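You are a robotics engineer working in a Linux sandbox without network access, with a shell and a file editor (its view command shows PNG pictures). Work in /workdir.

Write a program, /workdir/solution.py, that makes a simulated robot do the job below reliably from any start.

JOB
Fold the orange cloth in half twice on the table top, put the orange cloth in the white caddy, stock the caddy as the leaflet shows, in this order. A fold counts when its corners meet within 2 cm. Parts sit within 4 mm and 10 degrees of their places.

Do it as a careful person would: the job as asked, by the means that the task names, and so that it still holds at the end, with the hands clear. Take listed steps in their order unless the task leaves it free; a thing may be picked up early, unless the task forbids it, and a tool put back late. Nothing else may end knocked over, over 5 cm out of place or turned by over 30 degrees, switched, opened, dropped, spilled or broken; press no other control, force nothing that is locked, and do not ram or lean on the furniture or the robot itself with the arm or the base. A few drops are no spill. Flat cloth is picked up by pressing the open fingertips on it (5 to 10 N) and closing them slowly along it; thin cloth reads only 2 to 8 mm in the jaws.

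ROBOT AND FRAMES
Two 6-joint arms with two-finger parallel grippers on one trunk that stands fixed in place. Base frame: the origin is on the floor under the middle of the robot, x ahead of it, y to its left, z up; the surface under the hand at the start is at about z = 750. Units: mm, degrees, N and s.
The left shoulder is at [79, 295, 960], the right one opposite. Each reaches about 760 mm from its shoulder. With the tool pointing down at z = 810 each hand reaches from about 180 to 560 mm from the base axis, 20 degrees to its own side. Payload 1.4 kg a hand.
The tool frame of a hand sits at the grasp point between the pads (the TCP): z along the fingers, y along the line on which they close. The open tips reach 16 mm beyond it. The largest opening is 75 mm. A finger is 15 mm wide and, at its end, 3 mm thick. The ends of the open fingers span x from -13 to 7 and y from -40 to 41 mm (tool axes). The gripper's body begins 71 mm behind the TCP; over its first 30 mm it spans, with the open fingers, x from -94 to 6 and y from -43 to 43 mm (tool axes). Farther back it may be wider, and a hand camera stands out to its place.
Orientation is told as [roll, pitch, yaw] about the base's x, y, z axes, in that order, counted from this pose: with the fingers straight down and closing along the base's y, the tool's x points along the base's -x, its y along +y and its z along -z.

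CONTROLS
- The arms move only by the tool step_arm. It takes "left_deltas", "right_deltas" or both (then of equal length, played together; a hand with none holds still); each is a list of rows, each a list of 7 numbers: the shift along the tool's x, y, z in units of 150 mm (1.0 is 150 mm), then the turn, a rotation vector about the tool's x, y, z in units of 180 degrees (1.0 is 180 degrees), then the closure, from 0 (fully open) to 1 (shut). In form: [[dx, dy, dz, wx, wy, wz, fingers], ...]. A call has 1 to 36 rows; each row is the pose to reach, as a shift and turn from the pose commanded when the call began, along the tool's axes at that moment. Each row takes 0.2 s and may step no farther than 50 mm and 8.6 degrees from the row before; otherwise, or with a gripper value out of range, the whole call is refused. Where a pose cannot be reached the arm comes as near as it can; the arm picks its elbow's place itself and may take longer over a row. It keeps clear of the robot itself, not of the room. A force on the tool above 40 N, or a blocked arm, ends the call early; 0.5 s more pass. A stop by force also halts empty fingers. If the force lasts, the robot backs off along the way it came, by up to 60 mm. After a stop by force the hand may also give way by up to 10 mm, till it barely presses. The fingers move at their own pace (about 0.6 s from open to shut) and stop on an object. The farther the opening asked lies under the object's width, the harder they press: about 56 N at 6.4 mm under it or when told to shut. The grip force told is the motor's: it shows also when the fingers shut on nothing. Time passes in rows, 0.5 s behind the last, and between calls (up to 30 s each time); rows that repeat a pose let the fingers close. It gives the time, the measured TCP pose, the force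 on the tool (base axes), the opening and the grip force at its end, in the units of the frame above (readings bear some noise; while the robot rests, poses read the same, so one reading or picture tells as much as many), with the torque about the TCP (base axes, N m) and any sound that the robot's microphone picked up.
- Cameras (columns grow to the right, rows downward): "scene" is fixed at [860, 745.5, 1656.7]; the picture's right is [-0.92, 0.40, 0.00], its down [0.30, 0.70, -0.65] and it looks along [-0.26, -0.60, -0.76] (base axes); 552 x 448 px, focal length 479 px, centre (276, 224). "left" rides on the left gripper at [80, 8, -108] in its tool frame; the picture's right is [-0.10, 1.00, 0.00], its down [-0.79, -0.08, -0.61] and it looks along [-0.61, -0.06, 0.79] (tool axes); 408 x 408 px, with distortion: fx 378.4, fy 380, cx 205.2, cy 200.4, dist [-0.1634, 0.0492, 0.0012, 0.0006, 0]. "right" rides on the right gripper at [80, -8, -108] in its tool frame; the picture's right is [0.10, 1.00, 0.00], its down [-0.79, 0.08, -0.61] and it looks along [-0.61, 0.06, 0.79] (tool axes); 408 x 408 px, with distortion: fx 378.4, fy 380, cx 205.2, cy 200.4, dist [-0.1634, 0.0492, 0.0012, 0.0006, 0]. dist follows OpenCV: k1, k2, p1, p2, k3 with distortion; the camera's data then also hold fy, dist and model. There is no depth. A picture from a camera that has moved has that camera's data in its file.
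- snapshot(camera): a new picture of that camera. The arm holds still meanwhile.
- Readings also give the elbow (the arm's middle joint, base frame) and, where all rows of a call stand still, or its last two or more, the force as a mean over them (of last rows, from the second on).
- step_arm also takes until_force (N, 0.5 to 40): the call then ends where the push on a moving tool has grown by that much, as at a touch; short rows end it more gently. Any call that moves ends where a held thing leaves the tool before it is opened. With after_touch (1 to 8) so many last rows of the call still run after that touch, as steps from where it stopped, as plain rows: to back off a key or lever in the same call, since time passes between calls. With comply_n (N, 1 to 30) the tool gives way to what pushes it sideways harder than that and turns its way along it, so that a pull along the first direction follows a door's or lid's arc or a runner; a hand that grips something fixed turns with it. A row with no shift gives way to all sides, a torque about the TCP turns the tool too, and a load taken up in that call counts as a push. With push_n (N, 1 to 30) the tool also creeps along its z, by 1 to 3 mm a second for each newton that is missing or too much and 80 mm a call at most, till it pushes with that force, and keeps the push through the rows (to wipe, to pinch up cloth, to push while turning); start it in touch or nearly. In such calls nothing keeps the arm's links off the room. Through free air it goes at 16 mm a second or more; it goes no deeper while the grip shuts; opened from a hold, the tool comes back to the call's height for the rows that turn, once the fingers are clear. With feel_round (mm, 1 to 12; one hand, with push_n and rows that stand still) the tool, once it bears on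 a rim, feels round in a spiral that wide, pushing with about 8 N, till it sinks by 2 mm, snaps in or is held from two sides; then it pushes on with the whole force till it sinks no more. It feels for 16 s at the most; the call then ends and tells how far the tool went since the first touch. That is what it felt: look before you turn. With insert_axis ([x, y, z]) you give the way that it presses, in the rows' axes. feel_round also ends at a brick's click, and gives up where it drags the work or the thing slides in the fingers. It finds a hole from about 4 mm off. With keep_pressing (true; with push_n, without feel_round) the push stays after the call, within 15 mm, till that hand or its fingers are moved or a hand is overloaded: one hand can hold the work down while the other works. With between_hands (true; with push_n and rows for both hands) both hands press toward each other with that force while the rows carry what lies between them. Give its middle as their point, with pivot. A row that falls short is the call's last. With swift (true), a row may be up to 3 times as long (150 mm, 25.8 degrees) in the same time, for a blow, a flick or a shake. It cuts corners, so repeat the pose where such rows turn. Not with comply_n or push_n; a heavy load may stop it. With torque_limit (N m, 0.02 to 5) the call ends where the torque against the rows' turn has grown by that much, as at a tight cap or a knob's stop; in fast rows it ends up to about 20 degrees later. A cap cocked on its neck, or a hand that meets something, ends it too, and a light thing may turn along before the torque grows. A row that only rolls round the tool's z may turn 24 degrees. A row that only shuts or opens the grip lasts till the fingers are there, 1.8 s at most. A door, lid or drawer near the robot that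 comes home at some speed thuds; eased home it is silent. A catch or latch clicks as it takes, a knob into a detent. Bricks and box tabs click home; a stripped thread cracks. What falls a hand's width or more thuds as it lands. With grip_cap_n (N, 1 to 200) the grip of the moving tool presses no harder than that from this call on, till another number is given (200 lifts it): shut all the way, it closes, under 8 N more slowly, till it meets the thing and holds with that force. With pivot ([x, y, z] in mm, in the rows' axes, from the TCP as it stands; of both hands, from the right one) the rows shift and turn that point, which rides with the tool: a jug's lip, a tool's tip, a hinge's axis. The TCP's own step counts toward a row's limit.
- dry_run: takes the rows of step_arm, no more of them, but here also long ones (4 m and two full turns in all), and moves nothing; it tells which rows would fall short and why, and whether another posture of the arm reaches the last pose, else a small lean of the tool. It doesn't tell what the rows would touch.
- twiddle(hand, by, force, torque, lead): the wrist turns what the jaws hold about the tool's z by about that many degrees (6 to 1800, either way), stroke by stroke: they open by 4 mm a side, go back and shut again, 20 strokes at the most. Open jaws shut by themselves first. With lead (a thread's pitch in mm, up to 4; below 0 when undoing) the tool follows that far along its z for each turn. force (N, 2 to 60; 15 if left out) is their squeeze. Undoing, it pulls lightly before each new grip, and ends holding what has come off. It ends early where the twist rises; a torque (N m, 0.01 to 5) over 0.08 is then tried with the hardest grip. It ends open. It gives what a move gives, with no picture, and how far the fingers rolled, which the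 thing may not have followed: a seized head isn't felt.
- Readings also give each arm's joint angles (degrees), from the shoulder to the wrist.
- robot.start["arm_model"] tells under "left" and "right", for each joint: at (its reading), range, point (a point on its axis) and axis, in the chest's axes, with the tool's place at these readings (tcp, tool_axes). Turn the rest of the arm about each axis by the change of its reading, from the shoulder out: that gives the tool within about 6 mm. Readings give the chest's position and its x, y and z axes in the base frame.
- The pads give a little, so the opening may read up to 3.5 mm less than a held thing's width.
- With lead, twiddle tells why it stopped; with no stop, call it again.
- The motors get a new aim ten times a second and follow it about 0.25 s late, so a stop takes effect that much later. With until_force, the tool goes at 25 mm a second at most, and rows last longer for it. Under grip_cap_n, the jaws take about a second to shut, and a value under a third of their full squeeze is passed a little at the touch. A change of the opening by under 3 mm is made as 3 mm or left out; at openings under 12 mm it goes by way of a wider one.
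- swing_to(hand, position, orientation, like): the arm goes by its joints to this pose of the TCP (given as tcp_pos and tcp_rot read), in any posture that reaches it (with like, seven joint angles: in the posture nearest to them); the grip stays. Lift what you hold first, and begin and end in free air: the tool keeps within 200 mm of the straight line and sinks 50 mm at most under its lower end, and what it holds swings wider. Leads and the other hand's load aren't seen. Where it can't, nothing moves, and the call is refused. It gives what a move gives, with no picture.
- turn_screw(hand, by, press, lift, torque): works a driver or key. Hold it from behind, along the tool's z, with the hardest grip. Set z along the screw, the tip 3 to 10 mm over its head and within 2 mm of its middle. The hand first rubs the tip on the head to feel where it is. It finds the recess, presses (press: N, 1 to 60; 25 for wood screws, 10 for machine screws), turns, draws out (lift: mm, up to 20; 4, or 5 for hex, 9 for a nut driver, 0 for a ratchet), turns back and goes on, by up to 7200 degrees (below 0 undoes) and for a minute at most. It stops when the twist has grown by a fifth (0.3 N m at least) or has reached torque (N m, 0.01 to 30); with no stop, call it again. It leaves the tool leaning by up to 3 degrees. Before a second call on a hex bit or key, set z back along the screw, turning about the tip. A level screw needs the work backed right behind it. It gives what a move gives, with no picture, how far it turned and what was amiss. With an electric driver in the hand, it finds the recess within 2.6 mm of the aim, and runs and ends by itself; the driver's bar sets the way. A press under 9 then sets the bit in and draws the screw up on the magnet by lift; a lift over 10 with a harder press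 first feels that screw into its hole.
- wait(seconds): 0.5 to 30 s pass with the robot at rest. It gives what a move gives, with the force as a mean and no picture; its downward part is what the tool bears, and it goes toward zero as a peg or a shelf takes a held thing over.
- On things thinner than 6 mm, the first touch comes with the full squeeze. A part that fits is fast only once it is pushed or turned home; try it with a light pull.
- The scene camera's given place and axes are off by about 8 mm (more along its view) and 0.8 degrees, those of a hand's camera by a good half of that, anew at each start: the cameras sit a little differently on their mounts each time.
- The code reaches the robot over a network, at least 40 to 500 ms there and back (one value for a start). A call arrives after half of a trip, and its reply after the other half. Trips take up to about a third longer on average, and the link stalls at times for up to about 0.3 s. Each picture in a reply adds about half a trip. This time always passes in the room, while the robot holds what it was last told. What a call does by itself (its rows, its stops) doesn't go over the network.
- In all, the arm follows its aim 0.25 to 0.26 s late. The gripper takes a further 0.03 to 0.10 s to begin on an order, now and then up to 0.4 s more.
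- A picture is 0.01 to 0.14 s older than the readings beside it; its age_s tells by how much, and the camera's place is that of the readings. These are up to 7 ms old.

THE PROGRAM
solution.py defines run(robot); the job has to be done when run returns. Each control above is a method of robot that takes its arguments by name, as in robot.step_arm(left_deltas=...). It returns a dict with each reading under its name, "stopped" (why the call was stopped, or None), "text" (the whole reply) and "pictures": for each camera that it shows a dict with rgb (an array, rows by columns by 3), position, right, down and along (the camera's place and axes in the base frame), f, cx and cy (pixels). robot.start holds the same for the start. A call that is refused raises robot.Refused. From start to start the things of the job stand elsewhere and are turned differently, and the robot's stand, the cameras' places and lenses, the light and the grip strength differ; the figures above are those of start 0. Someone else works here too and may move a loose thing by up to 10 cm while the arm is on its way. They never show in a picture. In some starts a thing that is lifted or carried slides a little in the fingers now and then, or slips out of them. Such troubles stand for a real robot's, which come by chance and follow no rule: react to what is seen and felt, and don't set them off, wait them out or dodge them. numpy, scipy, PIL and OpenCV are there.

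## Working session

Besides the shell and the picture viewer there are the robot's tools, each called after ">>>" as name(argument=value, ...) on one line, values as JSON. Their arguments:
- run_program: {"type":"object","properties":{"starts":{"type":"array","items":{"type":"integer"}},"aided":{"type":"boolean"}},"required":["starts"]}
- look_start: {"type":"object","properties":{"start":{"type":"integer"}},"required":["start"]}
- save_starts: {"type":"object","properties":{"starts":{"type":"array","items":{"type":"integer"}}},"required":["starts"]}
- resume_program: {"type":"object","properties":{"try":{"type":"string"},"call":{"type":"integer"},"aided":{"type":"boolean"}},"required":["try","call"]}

Start 0 reads:
time_s: 0.0
left_tcp_pos: [330.1, 218.8, 972.8]
left_tcp_rot: [0.3, -0.6, -0.4]
left_wrist_force: [0.2, -0.2, -0.3]
left_wrist_torque: [-0.02, 0.02, -0.02]
left_finger_gap: 75.0
left_gripper_force: 0.1
left_joint angles: [14.8, 11.0, 0.0, 94.0, 74.5, 90.5, 14.3]
left_elbow: [127.9, 282.0, 1219.0]
right_tcp_pos: [312.5, -116.1, 972.9]
right_tcp_rot: [0.0, -0.3, 0.8]
right_wrist_force: [0.1, -0.6, -0.2]
right_wrist_torque: [-0.01, 0.0, -0.01]
right_finger_gap: 75.0
right_gripper_force: 0.1
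right_joint angles: [32.0, 16.6, 0.0, 87.0, 76.1, 90.2, 31.2]
right_elbow: [141.0, -249.1, 1213.0]
chest position: [0.1, 0.1, 959.8]
chest axes: [[1.0, 0.0004, 0.0], [-0.0004, 1.0, 0.0], [0.0, 0.0, 1.0]]
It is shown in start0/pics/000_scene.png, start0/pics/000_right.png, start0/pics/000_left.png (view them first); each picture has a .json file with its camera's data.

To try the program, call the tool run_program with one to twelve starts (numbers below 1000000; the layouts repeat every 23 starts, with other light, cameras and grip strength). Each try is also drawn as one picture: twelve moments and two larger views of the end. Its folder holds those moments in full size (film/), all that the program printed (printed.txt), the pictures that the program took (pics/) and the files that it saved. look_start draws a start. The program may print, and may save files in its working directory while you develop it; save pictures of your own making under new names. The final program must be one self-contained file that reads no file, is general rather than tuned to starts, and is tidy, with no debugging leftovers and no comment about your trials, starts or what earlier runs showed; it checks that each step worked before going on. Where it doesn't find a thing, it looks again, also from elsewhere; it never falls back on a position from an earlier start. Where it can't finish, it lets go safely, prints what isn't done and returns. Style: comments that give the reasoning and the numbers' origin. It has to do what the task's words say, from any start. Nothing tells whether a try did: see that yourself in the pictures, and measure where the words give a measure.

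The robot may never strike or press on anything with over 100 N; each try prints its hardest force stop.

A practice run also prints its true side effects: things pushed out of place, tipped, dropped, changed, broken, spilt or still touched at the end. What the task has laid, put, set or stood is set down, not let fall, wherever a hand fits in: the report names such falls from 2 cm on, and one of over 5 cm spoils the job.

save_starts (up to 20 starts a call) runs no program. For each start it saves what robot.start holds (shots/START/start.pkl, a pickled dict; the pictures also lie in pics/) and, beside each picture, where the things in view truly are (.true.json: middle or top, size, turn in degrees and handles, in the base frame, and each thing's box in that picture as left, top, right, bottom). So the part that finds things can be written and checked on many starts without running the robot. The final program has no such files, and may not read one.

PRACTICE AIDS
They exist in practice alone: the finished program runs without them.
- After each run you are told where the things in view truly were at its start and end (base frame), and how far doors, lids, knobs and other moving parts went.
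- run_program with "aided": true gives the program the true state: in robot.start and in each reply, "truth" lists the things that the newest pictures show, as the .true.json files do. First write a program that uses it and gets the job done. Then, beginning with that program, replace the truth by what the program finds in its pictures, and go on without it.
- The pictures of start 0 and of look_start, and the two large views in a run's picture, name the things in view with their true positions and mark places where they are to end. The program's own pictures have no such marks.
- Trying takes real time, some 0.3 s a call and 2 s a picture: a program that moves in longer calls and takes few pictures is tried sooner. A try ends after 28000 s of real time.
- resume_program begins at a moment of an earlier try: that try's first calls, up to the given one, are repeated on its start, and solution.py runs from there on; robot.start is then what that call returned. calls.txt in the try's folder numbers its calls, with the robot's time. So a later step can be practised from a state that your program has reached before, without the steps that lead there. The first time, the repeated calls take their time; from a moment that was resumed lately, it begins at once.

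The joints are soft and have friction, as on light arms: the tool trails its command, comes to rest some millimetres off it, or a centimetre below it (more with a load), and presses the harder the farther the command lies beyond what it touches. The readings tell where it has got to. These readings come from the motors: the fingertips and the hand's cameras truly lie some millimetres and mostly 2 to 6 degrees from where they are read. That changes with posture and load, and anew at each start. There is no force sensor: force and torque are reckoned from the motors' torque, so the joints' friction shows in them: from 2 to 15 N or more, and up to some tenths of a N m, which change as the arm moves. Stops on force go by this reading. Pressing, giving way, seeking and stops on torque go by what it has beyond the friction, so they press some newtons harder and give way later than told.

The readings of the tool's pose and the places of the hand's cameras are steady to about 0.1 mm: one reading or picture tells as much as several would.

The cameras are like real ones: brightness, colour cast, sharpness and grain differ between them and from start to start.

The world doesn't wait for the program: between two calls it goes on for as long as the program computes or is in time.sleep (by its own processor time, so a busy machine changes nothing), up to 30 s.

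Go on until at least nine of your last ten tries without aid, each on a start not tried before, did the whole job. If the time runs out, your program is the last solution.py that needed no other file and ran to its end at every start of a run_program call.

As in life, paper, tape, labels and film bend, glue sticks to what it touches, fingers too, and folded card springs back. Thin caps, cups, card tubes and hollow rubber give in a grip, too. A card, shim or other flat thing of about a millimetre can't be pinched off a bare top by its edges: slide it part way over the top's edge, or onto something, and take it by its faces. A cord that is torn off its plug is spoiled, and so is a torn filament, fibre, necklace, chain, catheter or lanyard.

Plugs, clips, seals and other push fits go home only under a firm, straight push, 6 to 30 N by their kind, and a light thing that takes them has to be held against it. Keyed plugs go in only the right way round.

```bash
cd /workdir; ls -laR . | head -50; cat start0/pics/*.json; nproc; free -g; python3 -c "import cv2, numpy, scipy; print(cv2.__version__, numpy.__version__, scipy.__version__)"
```

```text
.:
total 16
drwxr-xr-x  4 agent agent 4096 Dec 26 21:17 .
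drwxr-xr-x 22 root  root  4096 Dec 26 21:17 ..
drwxr-xr-x  2 agent agent 4096 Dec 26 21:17 pics
drwxr-xr-x  3 agent agent 4096 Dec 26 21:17 start0

./pics:
total 8
drwxr-xr-x 2 agent agent 4096 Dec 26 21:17 .
drwxr-xr-x 4 agent agent 4096 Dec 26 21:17 ..

./start0:
total 12
drwxr-xr-x 3 agent agent 4096 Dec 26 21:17 .
drwxr-xr-x 4 agent agent 4096 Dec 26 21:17 ..
drwxr-xr-x 2 agent agent 4096 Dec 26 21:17 pics

./start0/pics:
total 932
drwxr-xr-x 2 agent agent   4096 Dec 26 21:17 .
drwxr-xr-x 3 agent agent   4096 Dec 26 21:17 ..
-rw-r--r-- 1 agent agent    275 Jan  1  1970 000_left.json
-rw-r--r-- 1 agent agent 206451 Jan  1  1970 000_left.png
-rw-r--r-- 1 agent agent    275 Jan  1  1970 000_right.json
-rw-r--r-- 1 agent agent 268676 Jan  1  1970 000_right.png
-rw-r--r-- 1 agent agent    195 Jan  1  1970 000_scene.json
-rw-r--r-- 1 agent agent 452388 Jan  1  1970 000_scene.png
{"position": [249.3, 226.2, 1080.0], "right": [0.1042, 0.9946, 0.0064], "down": [0.7813, -0.0858, 0.6182], "along": [0.6153, -0.0594, -0.7861], "f": 378.4, "cx": 205.2, "cy": 200.4, "fy": 380.0, "dist": [-0.1634, 0.0492, 0.0012, 0.0006, 0], "model": "radial", "age_s": 0.021}{"position": [231.5, -124.3, 1079.7], "right": [-0.1119, 0.9937, -0.0003], "down": [0.7835, 0.0883, 0.615], "along": [0.6112, 0.0686, -0.7885], "f": 378.4, "cx": 205.2, "cy": 200.4, "fy": 380.0, "dist": [-0.1634, 0.0492, 0.0012, 0.0006, 0], "model": "radial", "age_s": 0.027}{"position": [860.0, 745.5, 1656.7], "right": [-0.9167, 0.3996, 0.0], "down": [0.303, 0.6952, -0.6519], "along": [-0.2605, -0.5976, -0.7583], "f": 478.9, "cx": 276.0, "cy": 224.0, "age_s": 0.067}2
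               total        used        free      shared  buff/cache   available
Mem:               3           0           3           0           0           3
Swap:              0           0           0
4.12.0 2.3.5 1.16.1
```

View /workdir/start0/pics/000_scene.png

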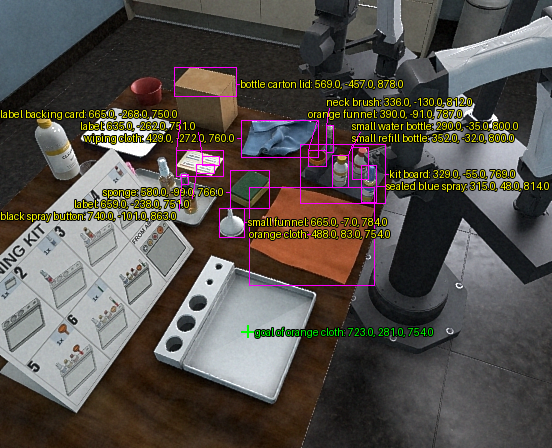

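View /workdir/start0/pics/000_right.png

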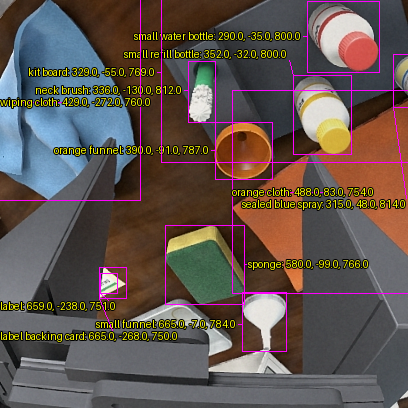

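View /workdir/start0/pics/000_left.png

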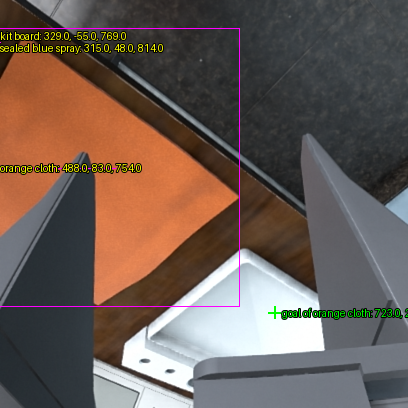

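>>> save_starts(starts=[0,1,2,3,4,5,6,7,8,9,10,11,12,13,14,15,16,17,18,19])

```text
shots/0: start.pkl, pics/000_scene.true.json, pics/000_right.true.json, pics/000_left.true.json
shots/1: start.pkl, pics/000_scene.true.json, pics/000_right.true.json, pics/000_left.true.json
shots/2: start.pkl, pics/000_scene.true.json, pics/000_right.true.json, pics/000_left.true.json
shots/3: start.pkl, pics/000_scene.true.json, pics/000_right.true.json, pics/000_left.true.json
shots/4: start.pkl, pics/000_scene.true.json, pics/000_right.true.json, pics/000_left.true.json
shots/5: start.pkl, pics/000_scene.true.json, pics/000_right.true.json, pics/000_left.true.json
shots/6: start.pkl, pics/000_scene.true.json, pics/000_right.true.json, pics/000_left.true.json
shots/7: start.pkl, pics/000_scene.true.json, pics/000_right.true.json, pics/000_left.true.json
shots/8: start.pkl, pics/000_scene.true.json, pics/000_right.true.json, pics/000_left.true.json
shots/9: start.pkl, pics/000_scene.true.json, pics/000_right.true.json, pics/000_left.true.json
shots/10: start.pkl, pics/000_scene.true.json, pics/000_right.true.json, pics/000_left.true.json
shots/11: start.pkl, pics/000_scene.true.json, pics/000_right.true.json, pics/000_left.true.json
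shots/12: start.pkl, pics/000_scene.true.json, pics/000_right.true.json, pics/000_left.true.json
shots/13: start.pkl, pics/000_scene.true.json, pics/000_right.true.json, pics/000_left.true.json
shots/14: start.pkl, pics/000_scene.true.json, pics/000_right.true.json, pics/000_left.true.json
shots/15: start.pkl, pics/000_scene.true.json, pics/000_right.true.json, pics/000_left.true.json
shots/16: start.pkl, pics/000_scene.true.json, pics/000_right.true.json, pics/000_left.true.json
shots/17: start.pkl, pics/000_scene.true.json, pics/000_right.true.json, pics/000_left.true.json
shots/18: start.pkl, pics/000_scene.true.json, pics/000_right.true.json, pics/000_left.true.json
shots/19: start.pkl, pics/000_scene.true.json, pics/000_right.true.json, pics/000_left.true.json
```

>>> save_starts(starts=[20,21,22])

```text
shots/20: start.pkl, pics/000_scene.true.json, pics/000_right.true.json, pics/000_left.true.json
shots/21: start.pkl, pics/000_scene.true.json, pics/000_right.true.json, pics/000_left.true.json
shots/22: start.pkl, pics/000_scene.true.json, pics/000_right.true.json, pics/000_left.true.json
```

```bash
cd /workdir; ls -R shots/0; cat shots/0/pics/000_scene.true.json; echo; python3 -c "
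import pickle
d=pickle.load(open('shots/0/start.pkl','rb'))
for k,v in d.items():
    if k=='pictures':
        for c,p in v.items(): print(c,{a:(b if a!='rgb' else b.shape) for a,b in p.items()})
    else: print(k,repr(v))
"
```

```text
shots/0:
pics
start.pkl

shots/0/pics:
000_left.json
000_left.png
000_left.true.json
000_right.json
000_right.png
000_right.true.json
000_scene.json
000_scene.png
000_scene.true.json
{"time_s": 0.0, "things": [{"name": "orange cloth", "centre": [488.0, 83.0, 754.0], "corners": [[648.0, 70.0, 753.0], [494.0, 257.0, 754.0], [314.0, 86.0, 753.0], [494.0, -81.0, 753.0]], "top_z": 776.0, "own_corners": [[494.0, 257.0, 754.0], [314.0, 86.0, 753.0], [494.0, -81.0, 753.0], [648.0, 70.0, 753.0]], "lies_open": 0.97, "box": [249, 187, 374, 285]}, {"name": "white caddy", "top": [723.0, 281.0, 754.0], "size": [240.0, 186.0], "yaw": -135.0}, {"name": "sealed blue spray", "centre": [315.0, 48.0, 814.0], "size": [31.0, 31.0, 116.0], "yaw": -55.0, "tilt": 0, "foot_top_z": [756.0, 871.0], "box": [361, 165, 376, 202]}, {"name": "small refill bottle", "centre": [352.0, -32.0, 800.0], "size": [36.0, 36.0, 89.0], "yaw": -54.0, "tilt": 0, "foot_top_z": [756.0, 845.0], "box": [332, 155, 348, 187]}, {"name": "small water bottle", "centre": [290.0, -35.0, 800.0], "size": [36.0, 36.0, 89.0], "yaw": -44.0, "tilt": 0, "foot_top_z": [756.0, 845.0], "box": [352, 147, 368, 179]}, {"name": "orange funnel", "centre": [390.0, -91.0, 787.0], "size": [46.0, 46.0, 62.0], "yaw": -54.0, "tilt": 0, "foot_top_z": [756.0, 818.0], "box": [308, 150, 326, 166]}, {"name": "neck brush", "centre": [336.0, -130.0, 812.0], "size": [13.0, 13.0, 113.0], "yaw": -54.0, "tilt": 0, "foot_top_z": [756.0, 869.0], "box": [326, 125, 333, 152]}, {"name": "kit board", "centre": [329.0, -55.0, 769.0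], "size": [120.0, 200.0, 38.0], "yaw": -144.0, "tilt": 0, "foot_top_z": [750.0, 788.0], "box": [300, 144, 385, 203]}, {"name": "wiping cloth", "centre": [429.0, -272.0, 760.0], "corners": [[548.0, -248.0, 753.0], [422.0, -191.0, 763.0], [297.0, -264.0, 767.0], [470.0, -364.0, 763.0]], "top_z": 785.0, "own_corners": [[439.0, -219.0, 753.0], [548.0, -248.0, 753.0], [481.0, -316.0, 760.0], [297.0, -264.0, 767.0]], "lies_open": 0.65, "box": [241, 120, 318, 157]}, {"name": "sponge", "centre": [580.0, -99.0, 766.0], "corners": [[601.0, -49.0, 753.0], [526.0, -98.0, 753.0], [559.0, -148.0, 753.0], [634.0, -99.0, 779.0]], "top_z": 782.0, "box": [230, 170, 269, 208]}, {"name": "label", "centre": [635.0, -262.0, 751.0], "size": [42.0, 26.0, 0.0], "yaw": -45.0, "tilt": 0, "foot_top_z": [751.0, 751.0], "box": [202, 156, 219, 165]}, {"name": "small funnel", "centre": [665.0, -7.0, 784.0], "size": [60.0, 60.0, 68.0], "yaw": -45.0, "tilt": 180, "foot_top_z": [750.0, 817.0], "box": [219, 208, 244, 237]}, {"name": "label", "centre": [659.0, -238.0, 751.0], "size": [42.0, 26.0, 0.0], "yaw": -45.0, "tilt": 0, "foot_top_z": [751.0, 751.0], "box": [196, 164, 214, 173]}, {"name": "bottle carton lid", "centre": [569.0, -457.0, 878.0], "handles": [[539.0, -487.0, 866.0]], "moves": "turns", "axis": [-0.71, 0.71, 0.0], "pivot": [611.0, -414.0, 878.0], "now": -0.0, "shut_open": [0.0, 150.0], "box": [174, 67, 236, 96]}, {"name": "label backing card", "centre": [665.0, -268.0, 750.0], "size": [110.0, 75.0, 1.0], "yaw": -45.0, "tilt": 0, "foot_top_z": [750.0, 751.0], "box": [176, 150, 223, 176]}, {"name": "black spray button", "centre": [740.0, -101.0, 863.0], "handles": [[740.0, -101.0, 872.0]], "moves": "slides", "axis": [0.0, 0.0, -1.0], "now": -0.0, "shut_open": [0.0, 6.0], "box": [181, 174, 188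, 184]}]}
stopped None
text 'time_s: 0.0\nleft_tcp_pos: [330.1, 218.8, 972.8]\nleft_tcp_rot: [0.3, -0.6, -0.4]\nleft_wrist_force: [0.2, -0.2, -0.3]\nleft_wrist_torque: [-0.02, 0.02, -0.02]\nleft_finger_gap: 75.0\nleft_gripper_force: 0.1\nleft_joint angles: [14.8, 11.0, 0.0, 94.0, 74.5, 90.5, 14.3]\nleft_elbow: [127.9, 282.0, 1219.0]\nright_tcp_pos: [312.5, -116.1, 972.9]\nright_tcp_rot: [0.0, -0.3, 0.8]\nright_wrist_force: [0.1, -0.6, -0.2]\nright_wrist_torque: [-0.01, 0.0, -0.01]\nright_finger_gap: 75.0\nright_gripper_force: 0.1\nright_joint angles: [32.0, 16.6, 0.0, 87.0, 76.1, 90.2, 31.2]\nright_elbow: [141.0, -249.1, 1213.0]\nchest position: [0.1, 0.1, 959.8]\nchest axes: [[1.0, 0.0004, 0.0], [-0.0004, 1.0, 0.0], [0.0, 0.0, 1.0]]'
time_s 0.0
left_tcp_pos [330.1, 218.8, 972.8]
left_tcp_rot [0.3, -0.6, -0.4]
left_wrist_force [0.2, -0.2, -0.3]
left_wrist_torque [-0.02, 0.02, -0.02]
left_finger_gap 75.0
left_gripper_force 0.1
left_joint angles [14.8, 11.0, 0.0, 94.0, 74.5, 90.5, 14.3]
left_elbow [127.9, 282.0, 1219.0]
right_tcp_pos [312.5, -116.1, 972.9]
right_tcp_rot [0.0, -0.3, 0.8]
right_wrist_force [0.1, -0.6, -0.2]
right_wrist_torque [-0.01, 0.0, -0.01]
right_finger_gap 75.0
right_gripper_force 0.1
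right_joint angles [32.0, 16.6, 0.0, 87.0, 76.1, 90.2, 31.2]
right_elbow [141.0, -249.1, 1213.0]
chest position [0.1, 0.1, 959.8]
chest axes [[1.0, 0.0004, 0.0], [-0.0004, 1.0, 0.0], [0.0, 0.0, 1.0]]
scene {'position': array([ 860. ,  745.5, 1656.7]), 'right': array([-0.9167,  0.3996,  0.    ]), 'down': array([ 0.303 ,  0.6952, -0.6519]), 'along': array([-0.2605, -0.5976, -0.7583]), 'f': 478.9, 'cx': 276.0, 'cy': 224.0, 'age_s': 0.067, 'rgb': (448, 552, 3)}
right {'position': array([ 231.5, -124.3, 1079.7]), 'right': array([-1.119e-01,  9.937e-01, -3.000e-04]), 'down': array([0.7835, 0.0883, 0.615 ]), 'along': array([ 0.6112,  0.0686, -0.7885]), 'f': 378.4, 'cx': 205.2, 'cy': 200.4, 'fy': 380.0, 'dist': array([-0.1634,  0.0492,  0.0012,  0.0006,  0.    ]), 'model': 'radial', 'age_s': 0.027, 'rgb': (408, 408, 3)}
left {'position': array([ 249.3,  226.2, 1080. ]), 'right': array([0.1042, 0.9946, 0.0064]), 'down': array([ 0.7813, -0.0858,  0.6182]), 'along': array([ 0.6153, -0.0594, -0.7861]), 'f': 378.4, 'cx': 205.2, 'cy': 200.4, 'fy': 380.0, 'dist': array([-0.1634,  0.0492,  0.0012,  0.0006,  0.    ]), 'model': 'radial', 'age_s': 0.021, 'rgb': (408, 408, 3)}
arm_model {'left': {'at': [14.79, 11.02, 0.0, 94.0, 74.52, 90.45, 14.35], 'range': [[-148.0, 173.0], [-88.0, 118.0], [0.0, 0.0], [2.0, 175.0], [-88.0, 88.0], [2.0, 178.0], [-118.0, 118.0]], 'point': [[60.0, 300.0, -40.9], [79.3, 294.9, 0.0], [79.3, 294.9, 0.0], [128.1, 282.0, 259.1], [371.9, 217.6, 253.6], [410.7, 207.4, 179.9], [372.9, 217.7, 144.3]], 'axis': [[0.0, 0.0, -1.0], [0.2553, 0.9669, 0.0], [0.0, 0.0, 0.0], [0.2553, 0.9669, 0.0], [0.2553, 0.9669, 0.0], [0.9668, -0.2553, 0.0081], [-0.0099, -0.0055, 0.9999]], 'slides': [False, False, False, False, False, False, False], 'tcp': [330.2, 218.7, 12.9], 'tool_axes':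 [[-0.9999, 0.0078, -0.0098], [0.0078, 1.0, 0.0056], [0.0099, 0.0055, -0.9999]]}, 'right': {'at': [31.97, 16.64, 0.0, 87.02, 76.05, 90.16, 31.19], 'range': [[-148.0, 173.0], [-88.0, 118.0], [0.0, 0.0], [2.0, 175.0], [-88.0, 88.0], [2.0, 178.0], [-118.0, 118.0]], 'point': [[60.0, -300.0, -40.9], [77.0, -289.4, 0.0], [77.0, -289.4, 0.0], [141.1, -249.4, 252.9], [355.1, -115.8, 253.4], [388.9, -94.7, 179.6], [355.6, -115.6, 144.1]], 'axis': [[0.0, 0.0, 1.0], [-0.5294, 0.8483, 0.0], [0.0, 0.0, 0.0], [-0.5294, 0.8483, 0.0], [-0.5294, 0.8483, 0.0], [-0.8483, -0.5294, -0.005], [0.0057, 0.0003, -1.0]], 'slides': [False, False, False, False, False, False, False], 'tcp': [312.4, -116.2, 12.8], 'tool_axes': [[-0.9999, -0.0136, -0.0057], [-0.0136, 0.9999, 0.0002], [0.0057, 0.0003, -1.0]]}}
```

```bash
cd /workdir; mkdir -p tmp; cat > mont.py <<'E'
import sys, cv2, numpy as np
def mont(files, out, cols=3, scale=1.0, labels=None):
    ims=[cv2.imread(f) if isinstance(f,str) else f for f in files]
    ims=[cv2.resize(i,None,fx=scale,fy=scale,interpolation=cv2.INTER_CUBIC if scale>1 else cv2.INTER_AREA) for i in ims]
    h=max(i.shape[0] for i in ims); w=max(i.shape[1] for i in ims)
    rows=(len(ims)+cols-1)//cols
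    M=np.zeros((rows*h,cols*w,3),np.uint8)
    for k,i in enumerate(ims):
        r,c=divmod(k,cols); M[r*h:r*h+i.shape[0],c*w:c*w+i.shape[1]]=i
        l=labels[k] if labels else (files[k][-24:] if isinstance(files[k],str) else str(k))
        cv2.putText(M,str(l),(c*w+4,r*h+14),0,0.45,(0,255,255),1)
    cv2.imwrite(out,M)
if __name__=='__main__':
    mont(sys.argv[4:],sys.argv[1],int(sys.argv[2]),float(sys.argv[3]))
E
python3 - <<'E'
from mont import *
mont([f'shots/{i}/pics/000_scene.png' for i in range(0,12)],'tmp/a.png',4,0.9,list(range(12)))
mont([f'shots/{i}/pics/000_scene.png' for i in range(12,23)],'tmp/b.png',4,0.9,list(range(12,23)))
mont([f'shots/0/pics/000_scene.png'],'tmp/c.png',1,2.6)
E
```

```text
(no output)
```

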